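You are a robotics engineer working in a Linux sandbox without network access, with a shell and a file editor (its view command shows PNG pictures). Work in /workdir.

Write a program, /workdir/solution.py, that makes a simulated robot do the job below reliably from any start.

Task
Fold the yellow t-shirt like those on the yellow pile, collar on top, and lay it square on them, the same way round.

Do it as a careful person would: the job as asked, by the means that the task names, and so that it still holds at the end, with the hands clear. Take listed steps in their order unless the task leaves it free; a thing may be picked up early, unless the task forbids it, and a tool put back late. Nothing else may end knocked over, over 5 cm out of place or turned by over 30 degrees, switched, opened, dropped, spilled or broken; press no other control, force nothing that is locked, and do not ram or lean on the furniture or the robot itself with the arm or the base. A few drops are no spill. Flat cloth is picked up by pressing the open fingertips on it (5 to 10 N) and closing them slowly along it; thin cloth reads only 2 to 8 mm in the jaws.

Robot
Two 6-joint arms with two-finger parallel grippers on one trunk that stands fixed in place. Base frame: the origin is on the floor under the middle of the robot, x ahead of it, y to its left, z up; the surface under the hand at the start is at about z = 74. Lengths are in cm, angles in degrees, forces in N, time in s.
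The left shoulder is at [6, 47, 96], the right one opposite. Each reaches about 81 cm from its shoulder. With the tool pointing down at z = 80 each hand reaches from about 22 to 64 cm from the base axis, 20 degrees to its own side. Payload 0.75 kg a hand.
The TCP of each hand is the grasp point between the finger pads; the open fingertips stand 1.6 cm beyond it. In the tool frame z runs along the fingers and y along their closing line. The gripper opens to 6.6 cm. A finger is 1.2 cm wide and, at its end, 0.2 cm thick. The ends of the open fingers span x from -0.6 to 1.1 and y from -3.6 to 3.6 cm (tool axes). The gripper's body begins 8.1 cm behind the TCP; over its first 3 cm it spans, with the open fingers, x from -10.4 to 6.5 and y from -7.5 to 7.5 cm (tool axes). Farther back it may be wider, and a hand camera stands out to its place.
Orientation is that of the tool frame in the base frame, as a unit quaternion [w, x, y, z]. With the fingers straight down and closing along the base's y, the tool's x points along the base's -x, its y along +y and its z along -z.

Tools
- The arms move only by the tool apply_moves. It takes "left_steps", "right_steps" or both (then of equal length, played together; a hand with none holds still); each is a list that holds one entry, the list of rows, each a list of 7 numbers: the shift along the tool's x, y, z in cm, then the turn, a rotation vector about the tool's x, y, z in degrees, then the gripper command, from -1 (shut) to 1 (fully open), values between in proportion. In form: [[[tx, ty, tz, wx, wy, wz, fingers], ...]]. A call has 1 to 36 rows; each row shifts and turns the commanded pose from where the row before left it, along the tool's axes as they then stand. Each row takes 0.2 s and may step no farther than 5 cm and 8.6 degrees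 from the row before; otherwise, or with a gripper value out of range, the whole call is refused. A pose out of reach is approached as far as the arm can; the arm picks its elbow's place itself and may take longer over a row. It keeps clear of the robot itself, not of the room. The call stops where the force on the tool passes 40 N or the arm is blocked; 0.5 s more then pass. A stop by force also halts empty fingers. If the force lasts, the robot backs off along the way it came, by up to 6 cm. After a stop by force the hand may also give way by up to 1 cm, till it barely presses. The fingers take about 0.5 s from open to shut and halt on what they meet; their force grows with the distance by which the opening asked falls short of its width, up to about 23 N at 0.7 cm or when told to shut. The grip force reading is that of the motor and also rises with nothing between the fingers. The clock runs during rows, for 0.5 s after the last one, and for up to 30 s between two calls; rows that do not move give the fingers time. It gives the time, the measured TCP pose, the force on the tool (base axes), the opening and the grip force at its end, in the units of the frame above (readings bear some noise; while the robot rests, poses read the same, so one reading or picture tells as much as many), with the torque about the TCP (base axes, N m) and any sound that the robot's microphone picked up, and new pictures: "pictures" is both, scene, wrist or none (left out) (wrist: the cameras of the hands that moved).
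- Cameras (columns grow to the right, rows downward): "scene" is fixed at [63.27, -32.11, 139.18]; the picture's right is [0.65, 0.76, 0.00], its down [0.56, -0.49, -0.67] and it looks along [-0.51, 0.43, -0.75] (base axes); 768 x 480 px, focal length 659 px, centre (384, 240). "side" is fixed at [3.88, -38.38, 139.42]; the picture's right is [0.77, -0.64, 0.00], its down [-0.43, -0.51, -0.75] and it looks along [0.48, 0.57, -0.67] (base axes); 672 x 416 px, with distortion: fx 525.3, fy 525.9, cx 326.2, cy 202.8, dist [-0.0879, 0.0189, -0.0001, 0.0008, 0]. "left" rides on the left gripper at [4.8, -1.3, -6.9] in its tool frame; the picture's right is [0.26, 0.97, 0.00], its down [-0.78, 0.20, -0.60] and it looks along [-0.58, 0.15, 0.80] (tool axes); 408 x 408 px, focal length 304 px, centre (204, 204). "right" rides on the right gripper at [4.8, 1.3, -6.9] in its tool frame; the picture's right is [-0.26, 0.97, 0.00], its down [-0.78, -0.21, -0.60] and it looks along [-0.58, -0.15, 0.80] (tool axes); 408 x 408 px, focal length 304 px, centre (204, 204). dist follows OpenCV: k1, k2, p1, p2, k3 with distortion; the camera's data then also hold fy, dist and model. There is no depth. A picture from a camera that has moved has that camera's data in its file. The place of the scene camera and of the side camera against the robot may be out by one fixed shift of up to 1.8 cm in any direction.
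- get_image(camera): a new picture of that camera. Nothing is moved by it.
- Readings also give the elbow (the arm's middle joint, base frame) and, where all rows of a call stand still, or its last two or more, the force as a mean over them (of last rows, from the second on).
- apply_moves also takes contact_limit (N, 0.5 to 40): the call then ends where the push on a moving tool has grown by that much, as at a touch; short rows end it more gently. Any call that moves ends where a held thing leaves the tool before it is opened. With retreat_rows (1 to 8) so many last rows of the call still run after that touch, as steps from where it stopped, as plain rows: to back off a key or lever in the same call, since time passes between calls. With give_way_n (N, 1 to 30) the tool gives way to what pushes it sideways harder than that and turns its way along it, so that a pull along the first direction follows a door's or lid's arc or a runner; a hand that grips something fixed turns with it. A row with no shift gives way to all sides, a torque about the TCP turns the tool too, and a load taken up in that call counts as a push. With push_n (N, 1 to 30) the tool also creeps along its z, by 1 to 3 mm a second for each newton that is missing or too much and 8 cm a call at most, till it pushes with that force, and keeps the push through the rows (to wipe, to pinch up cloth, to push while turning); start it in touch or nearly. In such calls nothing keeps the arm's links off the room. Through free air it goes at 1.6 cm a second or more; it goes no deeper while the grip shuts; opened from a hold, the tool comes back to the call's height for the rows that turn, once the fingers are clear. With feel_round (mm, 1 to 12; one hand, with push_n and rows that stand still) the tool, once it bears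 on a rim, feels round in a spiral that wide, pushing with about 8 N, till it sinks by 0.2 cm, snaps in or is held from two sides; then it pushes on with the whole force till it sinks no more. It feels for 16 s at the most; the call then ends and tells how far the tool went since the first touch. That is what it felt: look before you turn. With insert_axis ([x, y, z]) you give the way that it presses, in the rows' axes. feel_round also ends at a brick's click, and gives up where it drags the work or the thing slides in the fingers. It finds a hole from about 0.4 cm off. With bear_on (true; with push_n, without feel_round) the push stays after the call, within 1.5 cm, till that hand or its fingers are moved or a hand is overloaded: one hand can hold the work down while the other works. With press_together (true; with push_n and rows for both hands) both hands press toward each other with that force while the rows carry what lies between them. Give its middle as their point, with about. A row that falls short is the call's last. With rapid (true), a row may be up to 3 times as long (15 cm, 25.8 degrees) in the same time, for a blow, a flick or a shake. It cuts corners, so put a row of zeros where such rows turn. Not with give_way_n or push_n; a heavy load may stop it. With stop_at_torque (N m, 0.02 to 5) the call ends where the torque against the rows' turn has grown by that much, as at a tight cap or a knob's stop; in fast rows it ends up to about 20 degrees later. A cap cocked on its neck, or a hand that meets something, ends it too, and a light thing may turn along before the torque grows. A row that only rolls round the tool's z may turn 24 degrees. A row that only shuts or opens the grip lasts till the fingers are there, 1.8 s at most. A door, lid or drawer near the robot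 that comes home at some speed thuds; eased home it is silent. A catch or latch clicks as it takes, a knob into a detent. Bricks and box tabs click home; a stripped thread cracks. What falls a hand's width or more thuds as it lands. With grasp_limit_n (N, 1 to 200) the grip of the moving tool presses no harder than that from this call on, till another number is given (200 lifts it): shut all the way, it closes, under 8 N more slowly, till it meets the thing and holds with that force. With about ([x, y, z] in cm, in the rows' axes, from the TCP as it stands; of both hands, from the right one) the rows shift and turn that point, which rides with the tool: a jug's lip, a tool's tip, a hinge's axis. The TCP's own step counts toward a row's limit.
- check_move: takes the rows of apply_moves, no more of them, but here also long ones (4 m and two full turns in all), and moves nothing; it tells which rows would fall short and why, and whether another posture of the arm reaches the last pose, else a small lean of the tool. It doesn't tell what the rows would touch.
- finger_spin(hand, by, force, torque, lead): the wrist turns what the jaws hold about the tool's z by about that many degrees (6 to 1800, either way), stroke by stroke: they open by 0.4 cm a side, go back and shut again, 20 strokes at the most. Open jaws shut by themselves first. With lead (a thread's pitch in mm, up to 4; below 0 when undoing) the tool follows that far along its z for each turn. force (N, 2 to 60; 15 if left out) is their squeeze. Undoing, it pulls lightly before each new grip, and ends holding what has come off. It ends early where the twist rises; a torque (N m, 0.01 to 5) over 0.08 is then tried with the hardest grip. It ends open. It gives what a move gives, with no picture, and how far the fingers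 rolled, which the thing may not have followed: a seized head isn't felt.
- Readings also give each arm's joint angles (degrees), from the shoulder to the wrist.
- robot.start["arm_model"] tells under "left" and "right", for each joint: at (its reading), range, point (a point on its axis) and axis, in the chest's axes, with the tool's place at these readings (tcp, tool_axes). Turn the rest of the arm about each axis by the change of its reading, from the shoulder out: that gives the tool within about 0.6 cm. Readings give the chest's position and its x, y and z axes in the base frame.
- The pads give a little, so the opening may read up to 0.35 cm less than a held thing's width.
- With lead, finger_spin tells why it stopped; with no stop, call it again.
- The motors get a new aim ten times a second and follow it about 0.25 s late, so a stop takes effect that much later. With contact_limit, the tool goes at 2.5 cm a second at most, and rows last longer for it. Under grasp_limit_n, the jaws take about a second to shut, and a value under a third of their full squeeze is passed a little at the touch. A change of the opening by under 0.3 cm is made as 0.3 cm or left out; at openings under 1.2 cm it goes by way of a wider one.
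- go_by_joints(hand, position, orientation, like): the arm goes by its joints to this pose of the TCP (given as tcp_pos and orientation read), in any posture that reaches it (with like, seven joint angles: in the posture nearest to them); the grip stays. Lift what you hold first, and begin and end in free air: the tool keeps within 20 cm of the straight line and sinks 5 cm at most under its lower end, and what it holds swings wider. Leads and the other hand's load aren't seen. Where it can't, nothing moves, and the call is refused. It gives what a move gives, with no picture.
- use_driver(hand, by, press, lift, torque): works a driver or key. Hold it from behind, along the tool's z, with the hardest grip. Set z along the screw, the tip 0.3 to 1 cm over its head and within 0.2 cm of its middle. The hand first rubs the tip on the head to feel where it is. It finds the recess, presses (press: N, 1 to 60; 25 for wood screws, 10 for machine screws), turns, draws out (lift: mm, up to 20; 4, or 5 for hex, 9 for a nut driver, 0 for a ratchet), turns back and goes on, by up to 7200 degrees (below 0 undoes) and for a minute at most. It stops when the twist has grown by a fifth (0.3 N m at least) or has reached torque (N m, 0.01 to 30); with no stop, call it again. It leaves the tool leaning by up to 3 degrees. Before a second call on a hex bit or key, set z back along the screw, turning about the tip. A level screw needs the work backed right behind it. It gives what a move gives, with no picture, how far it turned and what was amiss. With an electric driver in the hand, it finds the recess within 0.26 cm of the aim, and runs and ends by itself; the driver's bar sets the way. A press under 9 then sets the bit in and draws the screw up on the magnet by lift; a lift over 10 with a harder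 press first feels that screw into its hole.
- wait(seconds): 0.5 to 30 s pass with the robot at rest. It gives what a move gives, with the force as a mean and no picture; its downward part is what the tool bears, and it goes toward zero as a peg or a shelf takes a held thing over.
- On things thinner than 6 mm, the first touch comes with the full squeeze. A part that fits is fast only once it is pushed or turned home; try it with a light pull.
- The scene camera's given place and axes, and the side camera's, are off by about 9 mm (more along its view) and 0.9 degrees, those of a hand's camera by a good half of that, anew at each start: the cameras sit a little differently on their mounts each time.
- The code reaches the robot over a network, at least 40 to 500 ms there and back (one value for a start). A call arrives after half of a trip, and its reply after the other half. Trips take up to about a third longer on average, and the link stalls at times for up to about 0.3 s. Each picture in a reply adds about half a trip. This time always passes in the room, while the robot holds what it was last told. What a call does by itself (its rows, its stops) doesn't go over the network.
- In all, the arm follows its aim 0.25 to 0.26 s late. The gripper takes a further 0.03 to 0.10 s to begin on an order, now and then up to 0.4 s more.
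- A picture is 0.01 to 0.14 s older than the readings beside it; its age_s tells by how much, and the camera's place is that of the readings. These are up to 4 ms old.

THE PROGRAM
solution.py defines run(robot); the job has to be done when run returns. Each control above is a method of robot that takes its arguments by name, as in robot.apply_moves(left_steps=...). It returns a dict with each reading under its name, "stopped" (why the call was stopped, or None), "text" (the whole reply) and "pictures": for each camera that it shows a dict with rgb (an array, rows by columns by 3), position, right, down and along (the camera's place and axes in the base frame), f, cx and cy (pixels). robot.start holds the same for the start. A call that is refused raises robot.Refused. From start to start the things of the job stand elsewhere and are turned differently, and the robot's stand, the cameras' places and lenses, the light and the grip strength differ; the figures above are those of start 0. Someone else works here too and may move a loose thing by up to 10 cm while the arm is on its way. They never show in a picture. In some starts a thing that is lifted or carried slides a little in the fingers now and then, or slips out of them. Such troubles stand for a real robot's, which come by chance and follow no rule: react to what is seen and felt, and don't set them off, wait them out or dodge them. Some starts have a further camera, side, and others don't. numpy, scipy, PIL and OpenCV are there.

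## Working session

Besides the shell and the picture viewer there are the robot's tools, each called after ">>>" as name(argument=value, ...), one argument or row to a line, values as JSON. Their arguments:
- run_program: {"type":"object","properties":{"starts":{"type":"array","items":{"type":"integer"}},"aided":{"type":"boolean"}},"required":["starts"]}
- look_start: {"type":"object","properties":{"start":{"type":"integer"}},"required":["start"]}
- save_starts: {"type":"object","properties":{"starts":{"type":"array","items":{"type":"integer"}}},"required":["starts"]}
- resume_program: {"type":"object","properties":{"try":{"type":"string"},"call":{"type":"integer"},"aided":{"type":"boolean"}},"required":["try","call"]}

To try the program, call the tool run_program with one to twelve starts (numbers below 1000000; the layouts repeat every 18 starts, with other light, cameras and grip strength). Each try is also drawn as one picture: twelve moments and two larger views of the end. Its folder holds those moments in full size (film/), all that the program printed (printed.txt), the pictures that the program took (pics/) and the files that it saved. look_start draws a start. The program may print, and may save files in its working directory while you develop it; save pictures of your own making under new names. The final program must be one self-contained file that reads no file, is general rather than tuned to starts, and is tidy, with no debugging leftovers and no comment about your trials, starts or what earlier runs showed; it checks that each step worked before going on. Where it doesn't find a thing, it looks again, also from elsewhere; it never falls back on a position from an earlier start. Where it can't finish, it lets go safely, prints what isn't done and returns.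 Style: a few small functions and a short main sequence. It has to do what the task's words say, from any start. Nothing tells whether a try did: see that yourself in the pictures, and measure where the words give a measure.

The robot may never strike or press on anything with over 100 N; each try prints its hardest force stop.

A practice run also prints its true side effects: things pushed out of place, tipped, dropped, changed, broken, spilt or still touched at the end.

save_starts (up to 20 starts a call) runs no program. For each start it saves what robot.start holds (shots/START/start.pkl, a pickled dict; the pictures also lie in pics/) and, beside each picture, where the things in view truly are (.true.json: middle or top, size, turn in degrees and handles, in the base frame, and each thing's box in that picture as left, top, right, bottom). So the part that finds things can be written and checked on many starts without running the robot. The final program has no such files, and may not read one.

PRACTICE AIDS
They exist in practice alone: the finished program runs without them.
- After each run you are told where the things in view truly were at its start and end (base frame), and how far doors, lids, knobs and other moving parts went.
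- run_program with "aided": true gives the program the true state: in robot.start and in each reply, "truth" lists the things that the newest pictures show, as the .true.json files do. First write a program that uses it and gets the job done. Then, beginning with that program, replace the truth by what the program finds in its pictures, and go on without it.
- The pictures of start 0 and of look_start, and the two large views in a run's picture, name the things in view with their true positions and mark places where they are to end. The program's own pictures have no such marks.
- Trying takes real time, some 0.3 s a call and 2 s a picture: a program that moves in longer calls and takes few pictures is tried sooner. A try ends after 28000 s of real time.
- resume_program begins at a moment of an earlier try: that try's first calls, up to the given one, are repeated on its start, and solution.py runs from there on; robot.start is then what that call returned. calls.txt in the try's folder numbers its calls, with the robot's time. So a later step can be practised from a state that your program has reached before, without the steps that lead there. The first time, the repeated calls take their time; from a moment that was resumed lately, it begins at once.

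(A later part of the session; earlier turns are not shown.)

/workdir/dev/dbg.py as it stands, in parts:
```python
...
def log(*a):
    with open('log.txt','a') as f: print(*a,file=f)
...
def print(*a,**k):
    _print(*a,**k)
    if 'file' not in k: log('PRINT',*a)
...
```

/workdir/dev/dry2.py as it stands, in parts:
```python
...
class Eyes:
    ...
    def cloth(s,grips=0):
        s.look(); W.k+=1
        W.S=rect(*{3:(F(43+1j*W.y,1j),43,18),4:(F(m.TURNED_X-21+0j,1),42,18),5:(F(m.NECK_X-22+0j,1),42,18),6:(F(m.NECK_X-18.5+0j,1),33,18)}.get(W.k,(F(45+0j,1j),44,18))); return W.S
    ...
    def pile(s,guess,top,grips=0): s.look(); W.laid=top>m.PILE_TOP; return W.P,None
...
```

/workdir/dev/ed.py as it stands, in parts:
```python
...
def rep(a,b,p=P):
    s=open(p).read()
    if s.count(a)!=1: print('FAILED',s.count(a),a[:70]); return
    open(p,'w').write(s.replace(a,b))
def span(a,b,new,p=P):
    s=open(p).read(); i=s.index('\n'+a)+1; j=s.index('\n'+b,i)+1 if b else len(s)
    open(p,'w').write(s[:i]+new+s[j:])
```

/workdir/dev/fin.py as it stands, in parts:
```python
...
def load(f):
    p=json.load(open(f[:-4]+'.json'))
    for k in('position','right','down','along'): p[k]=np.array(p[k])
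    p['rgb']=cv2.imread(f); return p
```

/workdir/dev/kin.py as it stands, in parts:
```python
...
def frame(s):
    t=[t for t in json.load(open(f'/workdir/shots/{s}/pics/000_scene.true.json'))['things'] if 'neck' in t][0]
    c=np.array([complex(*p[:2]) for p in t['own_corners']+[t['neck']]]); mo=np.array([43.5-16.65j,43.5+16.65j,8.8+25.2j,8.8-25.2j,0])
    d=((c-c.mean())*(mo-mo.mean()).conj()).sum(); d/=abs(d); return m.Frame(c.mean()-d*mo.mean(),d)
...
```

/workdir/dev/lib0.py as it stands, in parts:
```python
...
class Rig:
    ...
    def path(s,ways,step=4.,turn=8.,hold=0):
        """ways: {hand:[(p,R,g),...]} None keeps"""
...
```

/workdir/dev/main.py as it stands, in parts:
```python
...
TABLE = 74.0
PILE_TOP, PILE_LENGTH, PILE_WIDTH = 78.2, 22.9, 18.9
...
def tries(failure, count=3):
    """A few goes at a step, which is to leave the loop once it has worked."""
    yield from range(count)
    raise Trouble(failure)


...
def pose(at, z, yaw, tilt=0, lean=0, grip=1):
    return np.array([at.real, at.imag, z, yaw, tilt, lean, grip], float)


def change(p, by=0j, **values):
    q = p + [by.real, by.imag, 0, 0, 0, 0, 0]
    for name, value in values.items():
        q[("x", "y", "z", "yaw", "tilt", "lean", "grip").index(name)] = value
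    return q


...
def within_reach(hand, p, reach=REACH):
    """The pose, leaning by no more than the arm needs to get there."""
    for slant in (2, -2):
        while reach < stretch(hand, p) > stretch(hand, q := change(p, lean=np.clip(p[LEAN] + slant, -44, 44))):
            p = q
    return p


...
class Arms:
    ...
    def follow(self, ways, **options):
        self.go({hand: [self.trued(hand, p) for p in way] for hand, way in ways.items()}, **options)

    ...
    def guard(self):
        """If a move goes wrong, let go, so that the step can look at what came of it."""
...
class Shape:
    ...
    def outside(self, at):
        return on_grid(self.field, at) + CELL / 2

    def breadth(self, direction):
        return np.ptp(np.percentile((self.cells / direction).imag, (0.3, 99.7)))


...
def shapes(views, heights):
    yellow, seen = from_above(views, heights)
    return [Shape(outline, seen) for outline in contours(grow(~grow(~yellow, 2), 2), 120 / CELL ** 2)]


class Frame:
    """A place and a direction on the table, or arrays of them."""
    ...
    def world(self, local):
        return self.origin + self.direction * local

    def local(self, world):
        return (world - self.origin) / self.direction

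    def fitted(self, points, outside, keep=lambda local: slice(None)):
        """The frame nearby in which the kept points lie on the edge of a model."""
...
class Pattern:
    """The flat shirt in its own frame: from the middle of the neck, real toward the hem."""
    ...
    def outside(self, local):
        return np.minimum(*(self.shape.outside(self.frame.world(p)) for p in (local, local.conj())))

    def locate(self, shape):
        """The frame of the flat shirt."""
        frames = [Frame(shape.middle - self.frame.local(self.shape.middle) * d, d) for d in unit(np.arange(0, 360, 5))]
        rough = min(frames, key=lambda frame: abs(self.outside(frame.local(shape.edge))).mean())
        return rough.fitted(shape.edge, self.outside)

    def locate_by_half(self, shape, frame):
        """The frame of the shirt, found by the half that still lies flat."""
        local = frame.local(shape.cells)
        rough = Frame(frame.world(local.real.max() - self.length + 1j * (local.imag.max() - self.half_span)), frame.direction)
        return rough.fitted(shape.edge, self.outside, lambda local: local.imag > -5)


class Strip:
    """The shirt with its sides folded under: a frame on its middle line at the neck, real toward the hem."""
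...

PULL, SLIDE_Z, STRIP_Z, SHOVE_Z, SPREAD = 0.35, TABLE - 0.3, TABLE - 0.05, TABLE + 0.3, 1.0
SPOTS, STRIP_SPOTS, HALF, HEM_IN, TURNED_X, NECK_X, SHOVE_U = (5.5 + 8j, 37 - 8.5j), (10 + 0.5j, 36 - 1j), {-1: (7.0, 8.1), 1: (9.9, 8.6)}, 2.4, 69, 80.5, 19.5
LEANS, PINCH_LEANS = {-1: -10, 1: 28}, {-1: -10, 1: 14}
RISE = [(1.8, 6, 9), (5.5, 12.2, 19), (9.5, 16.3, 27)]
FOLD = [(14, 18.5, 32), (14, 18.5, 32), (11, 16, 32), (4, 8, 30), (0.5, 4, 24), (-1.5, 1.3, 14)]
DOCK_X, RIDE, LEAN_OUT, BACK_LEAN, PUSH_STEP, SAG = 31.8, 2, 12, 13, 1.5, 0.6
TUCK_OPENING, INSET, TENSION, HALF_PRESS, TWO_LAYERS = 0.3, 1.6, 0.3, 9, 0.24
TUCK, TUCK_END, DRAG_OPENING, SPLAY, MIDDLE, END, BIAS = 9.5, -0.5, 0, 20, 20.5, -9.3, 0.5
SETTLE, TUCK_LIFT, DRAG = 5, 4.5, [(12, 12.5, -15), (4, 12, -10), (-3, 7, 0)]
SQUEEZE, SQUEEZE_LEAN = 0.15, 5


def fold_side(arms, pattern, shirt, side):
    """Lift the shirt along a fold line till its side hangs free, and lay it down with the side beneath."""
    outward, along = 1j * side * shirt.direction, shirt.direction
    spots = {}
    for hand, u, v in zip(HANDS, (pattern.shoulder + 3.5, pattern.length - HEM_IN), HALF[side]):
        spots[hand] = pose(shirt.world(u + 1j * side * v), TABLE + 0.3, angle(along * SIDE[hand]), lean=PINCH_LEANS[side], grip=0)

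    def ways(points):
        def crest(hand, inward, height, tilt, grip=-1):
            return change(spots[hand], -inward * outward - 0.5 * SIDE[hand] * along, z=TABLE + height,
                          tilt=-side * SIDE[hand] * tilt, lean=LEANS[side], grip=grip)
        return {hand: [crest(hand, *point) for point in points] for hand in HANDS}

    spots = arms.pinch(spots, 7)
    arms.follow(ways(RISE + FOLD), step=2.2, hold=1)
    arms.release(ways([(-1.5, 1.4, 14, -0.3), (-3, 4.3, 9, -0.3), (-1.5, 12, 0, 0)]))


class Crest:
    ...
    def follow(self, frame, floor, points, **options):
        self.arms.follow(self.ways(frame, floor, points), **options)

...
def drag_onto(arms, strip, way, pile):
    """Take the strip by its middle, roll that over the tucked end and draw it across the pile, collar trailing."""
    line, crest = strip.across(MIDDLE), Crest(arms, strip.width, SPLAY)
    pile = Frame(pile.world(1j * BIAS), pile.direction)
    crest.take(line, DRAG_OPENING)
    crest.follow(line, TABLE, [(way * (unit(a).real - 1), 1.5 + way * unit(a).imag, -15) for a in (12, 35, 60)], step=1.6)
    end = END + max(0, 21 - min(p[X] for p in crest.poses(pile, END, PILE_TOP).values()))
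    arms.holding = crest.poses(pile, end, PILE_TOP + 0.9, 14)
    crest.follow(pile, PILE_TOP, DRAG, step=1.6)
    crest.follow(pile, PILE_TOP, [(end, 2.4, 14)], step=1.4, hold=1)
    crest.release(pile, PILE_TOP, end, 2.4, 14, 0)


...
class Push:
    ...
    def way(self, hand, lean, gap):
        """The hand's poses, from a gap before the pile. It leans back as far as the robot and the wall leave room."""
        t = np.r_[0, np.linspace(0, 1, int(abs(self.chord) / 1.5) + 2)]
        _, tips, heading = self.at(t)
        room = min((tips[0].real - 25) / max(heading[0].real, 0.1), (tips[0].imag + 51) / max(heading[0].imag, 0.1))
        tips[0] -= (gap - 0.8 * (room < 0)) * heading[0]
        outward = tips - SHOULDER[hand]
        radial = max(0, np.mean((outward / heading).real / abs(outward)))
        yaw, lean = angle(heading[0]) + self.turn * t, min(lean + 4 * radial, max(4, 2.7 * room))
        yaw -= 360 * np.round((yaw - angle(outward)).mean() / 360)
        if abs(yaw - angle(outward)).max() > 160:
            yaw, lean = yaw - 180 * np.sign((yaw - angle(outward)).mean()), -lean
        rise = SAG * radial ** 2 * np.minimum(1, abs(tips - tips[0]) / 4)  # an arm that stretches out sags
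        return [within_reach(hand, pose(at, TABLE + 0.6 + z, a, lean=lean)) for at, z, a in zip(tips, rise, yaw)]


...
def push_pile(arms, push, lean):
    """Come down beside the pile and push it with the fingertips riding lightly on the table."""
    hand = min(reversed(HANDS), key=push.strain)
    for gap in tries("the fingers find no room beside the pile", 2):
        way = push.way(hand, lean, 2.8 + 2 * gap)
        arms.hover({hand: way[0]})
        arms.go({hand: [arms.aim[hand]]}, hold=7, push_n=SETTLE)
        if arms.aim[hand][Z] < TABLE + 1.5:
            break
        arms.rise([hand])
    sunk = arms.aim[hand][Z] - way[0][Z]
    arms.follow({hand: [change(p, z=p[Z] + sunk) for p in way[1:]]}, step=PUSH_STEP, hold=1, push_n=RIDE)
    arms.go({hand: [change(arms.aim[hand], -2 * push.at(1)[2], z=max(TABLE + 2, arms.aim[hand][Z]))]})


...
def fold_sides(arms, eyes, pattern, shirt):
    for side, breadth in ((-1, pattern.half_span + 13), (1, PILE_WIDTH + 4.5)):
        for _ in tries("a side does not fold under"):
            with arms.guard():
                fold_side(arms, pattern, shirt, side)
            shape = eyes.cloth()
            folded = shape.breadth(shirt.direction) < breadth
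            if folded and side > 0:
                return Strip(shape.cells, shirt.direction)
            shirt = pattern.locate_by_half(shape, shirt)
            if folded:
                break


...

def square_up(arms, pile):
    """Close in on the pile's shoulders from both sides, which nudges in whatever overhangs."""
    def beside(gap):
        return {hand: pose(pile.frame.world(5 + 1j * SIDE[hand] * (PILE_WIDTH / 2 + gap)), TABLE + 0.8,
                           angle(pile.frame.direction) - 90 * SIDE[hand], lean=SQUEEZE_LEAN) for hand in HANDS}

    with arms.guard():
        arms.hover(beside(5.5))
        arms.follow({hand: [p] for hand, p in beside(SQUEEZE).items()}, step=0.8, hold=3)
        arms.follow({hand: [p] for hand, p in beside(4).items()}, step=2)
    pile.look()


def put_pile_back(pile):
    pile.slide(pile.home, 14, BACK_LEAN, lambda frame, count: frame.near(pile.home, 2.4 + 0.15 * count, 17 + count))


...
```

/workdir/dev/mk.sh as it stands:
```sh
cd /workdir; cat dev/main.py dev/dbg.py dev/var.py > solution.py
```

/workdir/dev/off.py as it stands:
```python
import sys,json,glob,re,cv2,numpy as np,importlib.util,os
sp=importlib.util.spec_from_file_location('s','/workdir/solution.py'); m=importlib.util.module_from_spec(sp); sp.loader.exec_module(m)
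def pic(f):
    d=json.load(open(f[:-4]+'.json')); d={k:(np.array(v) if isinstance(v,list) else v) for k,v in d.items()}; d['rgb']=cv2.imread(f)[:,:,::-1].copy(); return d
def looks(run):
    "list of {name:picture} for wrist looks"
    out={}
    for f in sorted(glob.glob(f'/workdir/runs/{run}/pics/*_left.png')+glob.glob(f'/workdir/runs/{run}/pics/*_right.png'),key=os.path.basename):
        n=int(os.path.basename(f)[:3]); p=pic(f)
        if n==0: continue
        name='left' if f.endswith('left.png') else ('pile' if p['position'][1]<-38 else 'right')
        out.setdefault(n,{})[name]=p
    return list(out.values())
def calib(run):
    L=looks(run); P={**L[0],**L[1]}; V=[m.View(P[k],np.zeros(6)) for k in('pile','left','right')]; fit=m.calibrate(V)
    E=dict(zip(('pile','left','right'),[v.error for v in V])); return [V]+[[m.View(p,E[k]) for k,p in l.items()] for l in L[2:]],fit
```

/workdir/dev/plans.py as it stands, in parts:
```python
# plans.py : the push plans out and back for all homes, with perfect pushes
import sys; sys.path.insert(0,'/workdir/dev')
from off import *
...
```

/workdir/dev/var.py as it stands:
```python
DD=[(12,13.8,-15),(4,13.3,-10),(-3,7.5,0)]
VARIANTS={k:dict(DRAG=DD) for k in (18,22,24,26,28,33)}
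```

```bash
cd /workdir; cat > /tmp/cache.py <<'E'
import sys,pickle; sys.path.insert(0,'/workdir/dev'); import os; os.chdir('/tmp')
from off import *
out={}
for run in sorted(os.path.basename(d) for r in ('022','024','025') for d in glob.glob(f'/workdir/runs/{r}_start*')):
    L,fit=calib(run); P=m.Pattern(max(m.shapes(L[0][1:],[74.3]),key=lambda s:s.area))
    sh=lambda V:max([s for s in m.shapes(V,[74.6]) if abs(s.middle.imag)<25],key=lambda s:s.area)
    T=[]
    for l in open(f'/workdir/runs/{run}/log.txt'):
        if l.startswith('LOOK'):
            T.append(next((e for e in eval(l[l.index('['):]) if e[0]=='neck'),None))
    out[run]=(P,[sh(V) for V in L[1:4]],T[1:5])
sys.modules['s']=m
pickle.dump(out,open('/tmp/cache.pkl','wb'))
E
time python3 /tmp/cache.py 2>&1 | tail -3
cat > /tmp/loc.py <<'E'
import sys,pickle; sys.path.insert(0,'/workdir/dev'); import os; os.chdir('/tmp')
from off import *
sys.modules['s']=m
C=pickle.load(open('/tmp/cache.pkl','rb')); R=[]
for run,(P,S,T) in C.items():
    c=lambda p:complex(*p[:2]); s=S[0]; neck=c(T[1][1]); hem=c(T[1][5][1]); F=P.locate(s)
    n0=P.frame.local(c(T[0][1])); h0=P.frame.local(c(T[0][5][1]))
    row=[(F.world(n0)-neck).real,(F.world(h0)-hem).real]
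    for rad in(13,16,20):
        A=F.fitted(s.edge,P.outside,lambda l:abs(l-(5-5j))<rad); B=F.fitted(s.edge,P.outside,lambda l:abs(l-(41-8j))<rad)
        row+=[(A.world(n0)-neck).real,(B.world(h0)-hem).real]
    H=F.fitted(s.edge,P.outside,lambda l:l.imag<6); row+=[(H.world(n0)-neck).real,(H.world(h0)-hem).real]
    R.append(row)
    if max(map(abs,row))>1.1: print(run,np.round(row,1))
R=np.array(R); print(R.mean(0).round(2),R.std(0).round(2),abs(R).max(0).round(1),sep='\n')
E
python3 /tmp/loc.py
```

```text
022_start10 [ 0.3 -7.5  0.2 -7.4  0.2 -7.3  0.5 -7.3  0.8 -7.2]
022_start11 [ 0.8 -6.1  0.1 -6.1  0.1 -6.1  0.8 -6.   1.  -5.9]
022_start12 [-1.8 -8.1 -1.1 -7.8 -1.1 -7.7 -0.7 -7.7 -0.5 -7.6]
022_start14 [-0.3 -7.8 -0.6 -7.7 -0.6 -7.7 -0.  -7.7  0.  -7.5]
022_start15 [-0.2 -8.7 -0.2 -8.6 -0.1 -8.6  0.4 -8.6  0.5 -8.6]
022_start16 [ 0.  -7.5 -0.3 -7.2 -0.4 -7.2  0.3 -7.2  0.4 -7.1]
022_start17 [-0.3 -7.2  0.3 -7.1  0.3 -7.   0.2 -7.  -0.1 -6.7]
022_start2 [-0.7 -8.1 -0.9 -8.5 -0.9 -8.3 -0.5 -8.1 -0.3 -7.9]
022_start4 [ 0.5 -5.1  0.  -6.  -0.  -5.8  0.3 -5.7  0.7 -5.2]
022_start5 [-0.2 -8.7 -0.2 -8.6 -0.2 -8.6  0.4 -8.6  0.5 -8.5]
022_start6 [ 0.3 -9.  -0.1 -9.  -0.1 -9.   0.4 -8.9  0.6 -8.8]
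022_start8 [-0.4 -7.5  0.7 -7.   0.7 -6.8  1.  -6.5  1.3 -6.4]
024_start0 [-0.7 -7.3 -0.4 -7.4 -0.4 -7.4  0.1 -7.4  0.2 -7.1]
024_start1 [-0.  -7.6 -0.  -7.5 -0.  -7.4  0.3 -7.4  0.7 -7.2]
024_start11 [ 0.8 -5.8  0.2 -6.   0.1 -5.9  0.7 -5.8  1.  -5.7]
024_start12 [-1.4 -8.4 -1.  -8.1 -1.  -8.1 -0.6 -8.1 -0.4 -8. ]
024_start13 [-1.7 -7.3 -0.6 -7.2 -0.6 -7.1 -0.  -7.1  0.1 -7.1]
024_start14 [-0.3 -7.9 -0.4 -7.8 -0.4 -7.8  0.  -7.7  0.1 -7.6]
024_start15 [-0.2 -9.  -0.2 -8.8 -0.2 -8.8  0.2 -8.8  0.4 -8.8]
024_start16 [ 0.1 -7.4 -0.4 -7.2 -0.4 -7.2  0.2 -7.1  0.4 -7.1]
024_start17 [-0.3 -7.5  0.  -7.2 -0.  -7.2  0.2 -7.1 -0.2 -6.8]
024_start2 [-0.5 -8.1 -0.9 -8.5 -0.9 -8.3 -0.3 -8.1 -0.1 -8. ]
024_start3 [-0.5 -7.7 -0.2 -7.6 -0.2 -7.5  0.3 -7.5  0.5 -7.3]
024_start4 [ 0.4 -8.8  0.  -9.   0.  -9.   0.2 -9.   0.6 -8.7]
025_start18 [-0.4 -6.9  0.  -6.8  0.  -6.7  0.4 -6.6  0.7 -6.4]
025_start19 [-0.  -7.9  0.4 -7.8  0.2 -7.8  0.3 -7.8  0.1 -7.6]
025_start22 [-4.8 -5.  -0.6 -5.3 -0.7 -5.   0.  -4.7  0.4 -5.1]
025_start23 [-1.6 -8.4 -0.4 -8.6 -0.4 -8.5  0.3 -8.4  0.5 -8.5]
025_start24 [ 0.3 -8.7 -0.  -8.7 -0.  -8.6  0.5 -8.5  0.6 -8.5]
025_start25 [-0.8 -7.7 -1.1 -7.8 -1.1 -7.8 -0.7 -7.8 -0.6 -7.7]
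025_start26 [ 0.5 -8.4  0.2 -8.6  0.3 -8.5  0.8 -8.4  0.9 -8.3]
025_start27 [-0.2 -6.1  0.4 -5.9  0.4 -5.9  0.9 -5.9  1.1 -5.9]
025_start28 [ 0.8 -5.8  0.3 -5.7  0.4 -5.6  1.1 -5.5  1.2 -5.8]
025_start29 [ 0.4 -6.  -0.1 -6.  -0.1 -6.   0.5 -5.9  0.7 -5.9]
025_start33 [-1.  -6.7  0.4 -6.3  0.3 -6.2  0.8 -6.1  1.  -6.1]
025_start35 [-1.3 -6.6 -0.2 -6.4 -0.2 -6.3  0.3 -6.2  0.4 -6.2]
[-0.4 -7.5 -0.2 -7.4 -0.2 -7.3  0.3 -7.3  0.4 -7.2]
[1.  1.1 0.5 1.  0.4 1.1 0.4 1.1 0.5 1.1]
[4.8 9.  1.1 9.  1.1 9.  1.1 9.  1.3 8.8]
real	0m40.247s
user	0m53.110s
sys	0m1.251s
```

```bash
cd /workdir; cat > /tmp/loc2.py <<'E'
import sys,pickle; sys.path.insert(0,'/workdir/dev'); import os; os.chdir('/tmp')
from off import *
sys.modules['s']=m
C=pickle.load(open('/tmp/cache.pkl','rb')); R=[]
for run,(P,S,T) in C.items():
    c=lambda p:complex(*p[:2]); F=P.locate(S[0]); F=F.fitted(S[0].edge,P.outside,lambda l:l.imag<6); s=S[1]; G=P.locate_by_half(s,F); n0=P.frame.local(c(T[0][1]))
    L=G.local(s.cells); lo=lambda a,b:-L.imag[(L.real>a)&(L.real<b)].min()
    A=G.fitted(s.edge,P.outside,lambda l:(abs(l-(5+5j))<16)&(l.imag>-5))
    s2=S[2]; st=m.Strip(s2.cells,G.direction); K=st.frame.local(s2.cells); w=lambda a,b:np.ptp(K.imag[(K.real>a)&(K.real<b)])
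    row=[s.breadth(G.direction)-P.half_span,lo(3,8),lo(18,22),lo(36,41),(G.world(n0)-c(T[2][1])).real,(A.world(n0)-c(T[2][1])).real,G.misfit,w(3,8),w(18,22),w(36,41),s2.breadth(G.direction),st.length]
    R.append(row); print(run[1:3],run[9:],np.round(row,1))
R=np.array(R); print(np.median(R,0).round(2),R.std(0).round(2),sep='\n')
E
python3 /tmp/loc2.py | sed 's/  */ /g'
```

```text
22 10 [ 4.3 5.4 5.3 4.8 -0.2 0.5 0.9 17. 17. 18. 17.5 42. ]
22 11 [ 5.3 6.3 6.1 6.1 -0. -0.1 1.3 16.8 17. 17.3 17. 41.2]
22 12 [ 5.4 7. 6.1 5.4 -1.5 -1.2 0.8 16.5 15.8 15.8 16.2 41. ]
22 14 [ 4.4 5.4 5.5 5.8 -1.1 -0.4 0.6 15.9 16.1 17.1 16.4 42. ]
22 15 [ 4.8 6.2 5.6 5.2 -0.8 -0.3 0.6 16.2 16.3 16.9 16.9 41.3]
22 16 [ 4.7 5.5 5.9 6.2 -1.1 -0.3 0.9 16.3 16.3 16.9 16.5 42.5]
22 17 [ 4. 5.7 5.3 4.6 -0.6 -0.9 0.7 17.2 15.8 15.8 16.7 41.7]
22 2 [ 5.3 6.1 6.2 6.5 -1.7 -1.1 0.6 16.1 16.8 18. 17.4 42. ]
22 4 [ 5.1 6.3 5. 4.5 -0.5 -0.1 2.1 16.7 15.9 15.8 16.8 42.5]
22 5 [ 4.9 6.4 5.8 5.1 -0.7 -0.2 0.9 16. 15.9 16.4 17. 41.8]
22 6 [ 4. 5.5 5.2 5. -0.7 -0.1 3.5 17.2 17.5 17.5 17.6 42.5]
22 8 [ 5. 6.5 6.1 6. 0.5 0.6 0.6 17.5 17. 16.8 17.3 42.2]
24 0 [ 4.8 6.5 6.2 5.9 -0.8 -0.6 0.7 17.1 16.6 16.3 17.1 42. ]
24 1 [ 4.6 5.6 6. 6.1 -0.4 0.2 0.8 16.8 17. 16.5 16.9 43. ]
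24 11 [ 5.9 6.4 6.6 7.2 -0.1 0.1 1.2 16.5 16.5 16.5 16.6 41.5]
24 12 [ 5.9 6.7 7. 7.3 -1.4 -1.2 0.8 16. 15.6 16.1 16.3 42. ]
24 13 [ 5.5 7.1 6.8 6. -0.7 -0.4 0.8 17.8 17.8 17.5 17.8 41.8]
24 14 [ 5.1 5.4 5.9 6.3 -1.5 -0.5 0.6 15.8 15.8 16.5 16.2 42.2]
24 15 [ 4.9 6.2 6.1 6.3 -0.6 -0.4 0.6 15.8 15.8 16. 16.2 41.3]
24 16 [ 5.6 5.5 6.5 7. -1. -0.4 0.7 16.3 16.5 16.8 16.9 42.5]
24 17 [ 4.8 5.8 5.8 5.7 -0.6 -0.8 0.5 16. 15.1 14.3 15.7 42.5]
24 2 [ 6.3 6.3 7. 7.3 -1.4 -1. 0.5 16.4 16.8 17.7 17.2 42.2]
24 3 [ 5. 6.2 6.4 6.3 -0.6 -0.2 0.5 15.9 15.6 17.1 17.3 42.1]
24 4 [ 5. 6. 6.4 6.7 -0.4 -0.1 0.8 17.1 16.9 16.9 17.2 42.5]
25 18 [ 5.7 6.3 6.6 7.4 -0.7 -0.2 0.6 17.8 17. 17.5 18.5 42. ]
25 19 [ 5.1 6. 6.5 6.5 -0.3 -0.9 0.5 16.8 17.3 17.5 17.7 42. ]
25 22 [ 8.5 10.2 8.3 7.3 -1.4 -0.7 0.6 20.5 18.3 17.2 19.8 42.5]
25 23 [ 6.5 8.1 7.3 6.5 -0.5 -0.3 0.7 18.5 17.7 17.7 19.1 42.1]
25 24 [ 5.6 5.8 6.4 7. -0.4 0.1 0.6 16.8 16.7 16.6 16.9 41.9]
25 25 [ 6.3 6.5 7. 7.4 -0.9 -1.2 0.7 17.3 17.4 18.5 18. 42.5]
25 26 [ 6. 6.1 6.9 7.3 -0.1 0.1 0.6 17.2 17.2 17.3 18.2 41.7]
25 27 [ 5.6 6.9 6.9 7.1 0.2 0.3 0.6 18.5 18.2 18.5 18.7 42.5]
25 28 [ 5.6 5.9 6.2 7. 0. 0.6 0.6 16.8 16.5 16.8 17.4 41.5]
25 29 [ 1.8 5.9 6.7 7.3 -0.4 -0.2 0.9 16.6 17.3 17.3 17.8 42.1]
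25 33 [ 6. 7.1 7.1 7.2 0. 0.2 0.5 17.4 16.5 16.5 17.4 42.1]
25 35 [ 5.5 7. 6.6 6.6 -0.6 -0.5 0.8 17. 16.3 16.3 16.8 41.3]
[ 5.2 6.2 6.3 6.4 -0.6 -0.3 0.7 16.8 16.6 16.9 17.2 42. ]
[1. 0.9 0.7 0.8 0.5 0.5 0.5 0.9 0.8 0.8 0.8 0.5]
```

```bash
cd /workdir; cat dev/ed.py; cat > /tmp/e.py <<'E'
import sys; sys.path.insert(0,'/workdir/dev')
from ed import *
rep('''        rough = min(frames, key=lambda frame: abs(self.outside(frame.local(shape.edge))).mean())
        return rough.fitted(shape.edge, self.outside)

    def locate_by_half(self, shape, frame):
        """The frame of the shirt, found by the half that still lies flat."""''','''        rough = min(frames, key=lambda frame: abs(self.outside(frame.local(shape.edge))).mean())
        return rough.fitted(shape.edge, self.outside).fitted(shape.edge, self.outside, lambda local: local.imag < 6)

    def locate_by_half(self, shape, frame):
        """The frame of the shirt, found by the half that still lies flat."""''')
rep('''        """The frame of the flat shirt."""''','''        """The frame of the flat shirt. Should it have a pleat, the half that is folded first counts."""''')
span('PULL, SLIDE_Z','def fold_side','''PULL, SLIDE_Z, STRIP_Z, SHOVE_Z, SPREAD = 0.35, TABLE - 0.3, TABLE - 0.05, TABLE + 0.3, 1.0
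SPOTS, STRIP_SPOTS, HALF, HEM_IN, TURNED_X, NECK_X, SHOVE_U = (5.5 + 8j, 37 - 8.5j), (10 + 0.5j, 36 - 1j), {-1: (6.9, 8.0), 1: (10.1, 8.3)}, 2.4, 69, 80.5, 19.5
LEANS, PINCH_LEANS = {-1: -10, 1: 28}, {-1: -10, 1: 14}
RISE = [(1.8, 6, 9), (5.5, 12.2, 19), (9.5, 16.3, 27)]
FOLD = [(14, 18.5, 32), (14, 18.5, 32), (11, 16, 32), (4, 8, 30), (0.5, 4, 24), (-1.5, 1.3, 14)]
DOCK_X, RIDE, LEAN_OUT, BACK_LEAN, PUSH_STEP = 31.8, 2, 12, 13, 1.5
TUCK_OPENING, INSET, TENSION, HALF_PRESS, TWO_LAYERS = 0.3, 1.4, 0.3, 9, 0.24
TUCK, TUCK_END, DRAG_OPENING, SPLAY, MIDDLE, END = 9.5, -0.5, 0, 20, 20.5, -9.3
SETTLE, TUCK_LIFT, DRAG = 5, 4.5, [(12, 12.5, -15), (4, 12, -10), (-3, 7, 0)]


''')
rep('''    pile = Frame(pile.world(1j * BIAS), pile.direction)
''','')
rep('''        rise = SAG * radial ** 2 * np.minimum(1, abs(tips - tips[0]) / 4)  # an arm that stretches out sags
        return [within_reach(hand, pose(at, TABLE + 0.6 + z, a, lean=lean)) for at, z, a in zip(tips, rise, yaw)]''',
'''        return [within_reach(hand, pose(at, TABLE + 0.6, a, lean=lean)) for at, a in zip(tips, yaw)]''')
rep('''    sunk = arms.aim[hand][Z] - way[0][Z]
    arms.follow({hand: [change(p, z=p[Z] + sunk) for p in way[1:]]}, step=PUSH_STEP, hold=1, push_n=RIDE)
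''','''    level = arms.aim[hand][Z] + 0.25
    for part in np.array_split(way[1:], 1 + len(way) // 6):  # in short calls the fingertips cannot creep up far
        arms.follow({hand: [change(p, z=level) for p in part]}, step=PUSH_STEP, push_n=RIDE)
''')
rep('''    for side, breadth in ((-1, pattern.half_span + 13), (1, PILE_WIDTH + 4.5)):
        for _ in tries("a side does not fold under"):
            with arms.guard():
                fold_side(arms, pattern, shirt, side)
            shape = eyes.cloth()
            folded = shape.breadth(shirt.direction) < breadth
            if folded and side > 0:
                return Strip(shape.cells, shirt.direction)
            shirt = pattern.locate_by_half(shape, shirt)
            if folded:
                break
''','''    """Fold the near side under, then the far one."""
    for count in tries("the near side does not fold under"):
        with arms.guard():
            fold_side(arms, pattern, shirt, -1)
        shape = eyes.cloth()
        shirt = pattern.locate_by_half(shape, shirt)
        if shape.breadth(shirt.direction) < pattern.half_span + 7.8 + 2 * count:
            break
    for _ in tries("the far side does not fold under"):
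        with arms.guard():
            fold_side(arms, pattern, shirt, 1)
        shape = eyes.cloth()
        if shape.breadth(shirt.direction) < PILE_WIDTH + 4.5:
            return Strip(shape.cells, shirt.direction)
        shirt = pattern.locate_by_half(shape, shirt)
''')
span('def square_up','def put_pile_back','')
rep('''            square_up(arms, pile)
''','')
E
python3 /tmp/e.py; echo 'VARIANTS={}' > dev/var.py; sh dev/mk.sh; python3 dev/dry2.py 0 4 2>&1 | grep -v '^LIMIT \(lay\|drag\).*\]$' | cut -c1-200 | tail; grep -n "def wrap" -A3 dev/dbg.py | head -5; grep -n "square" dev/dbg.py
```

```text
"helpers for editing dev/main.py: each change is written at once"
P='/workdir/dev/main.py'
def rep(a,b,p=P):
    s=open(p).read()
    if s.count(a)!=1: print('FAILED',s.count(a),a[:70]); return
    open(p,'w').write(s.replace(a,b))
def span(a,b,new,p=P):
    s=open(p).read(); i=s.index('\n'+a)+1; j=s.index('\n'+b,i)+1 if b else len(s)
    open(p,'w').write(s[:i]+new+s[j:])
== 0 37.2 -45.5 33  33-30/4(c4)  31-8/3(c4)  30-0/-2(c4)  31-18/8(c3)  36-39/15(c3)  38-46/27(c4)  4s
== 4 57.6 -51.8 -27  56-55/-20(c3)  57-52/-12(c8)  56-55/-4(c3)  51-36/45(c10)  41-25/45(c3)  32-7/11(c5)  32+1/1(c3)  35-12/25(c3)  44-32/31(c4)  50-52/-5(c4)  57-53/-17(c5)  8s|
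60:def wrap(name,fn):
61-    old=globals()[name]; globals()[name]=lambda *a,**k: fn(old,*a,**k)
62-def _fitted(s,points,outside,keep=lambda local:slice(None),old=Frame.fitted):
63-    F=old(s,points,outside,keep); log('FIT',caller(),f'{F.origin:.1f} {angle(F.direction):.1f} misfit {F.misfit:.2f} from {s.origin:.1f} {angle(s.direction):.1f}'); return F
```

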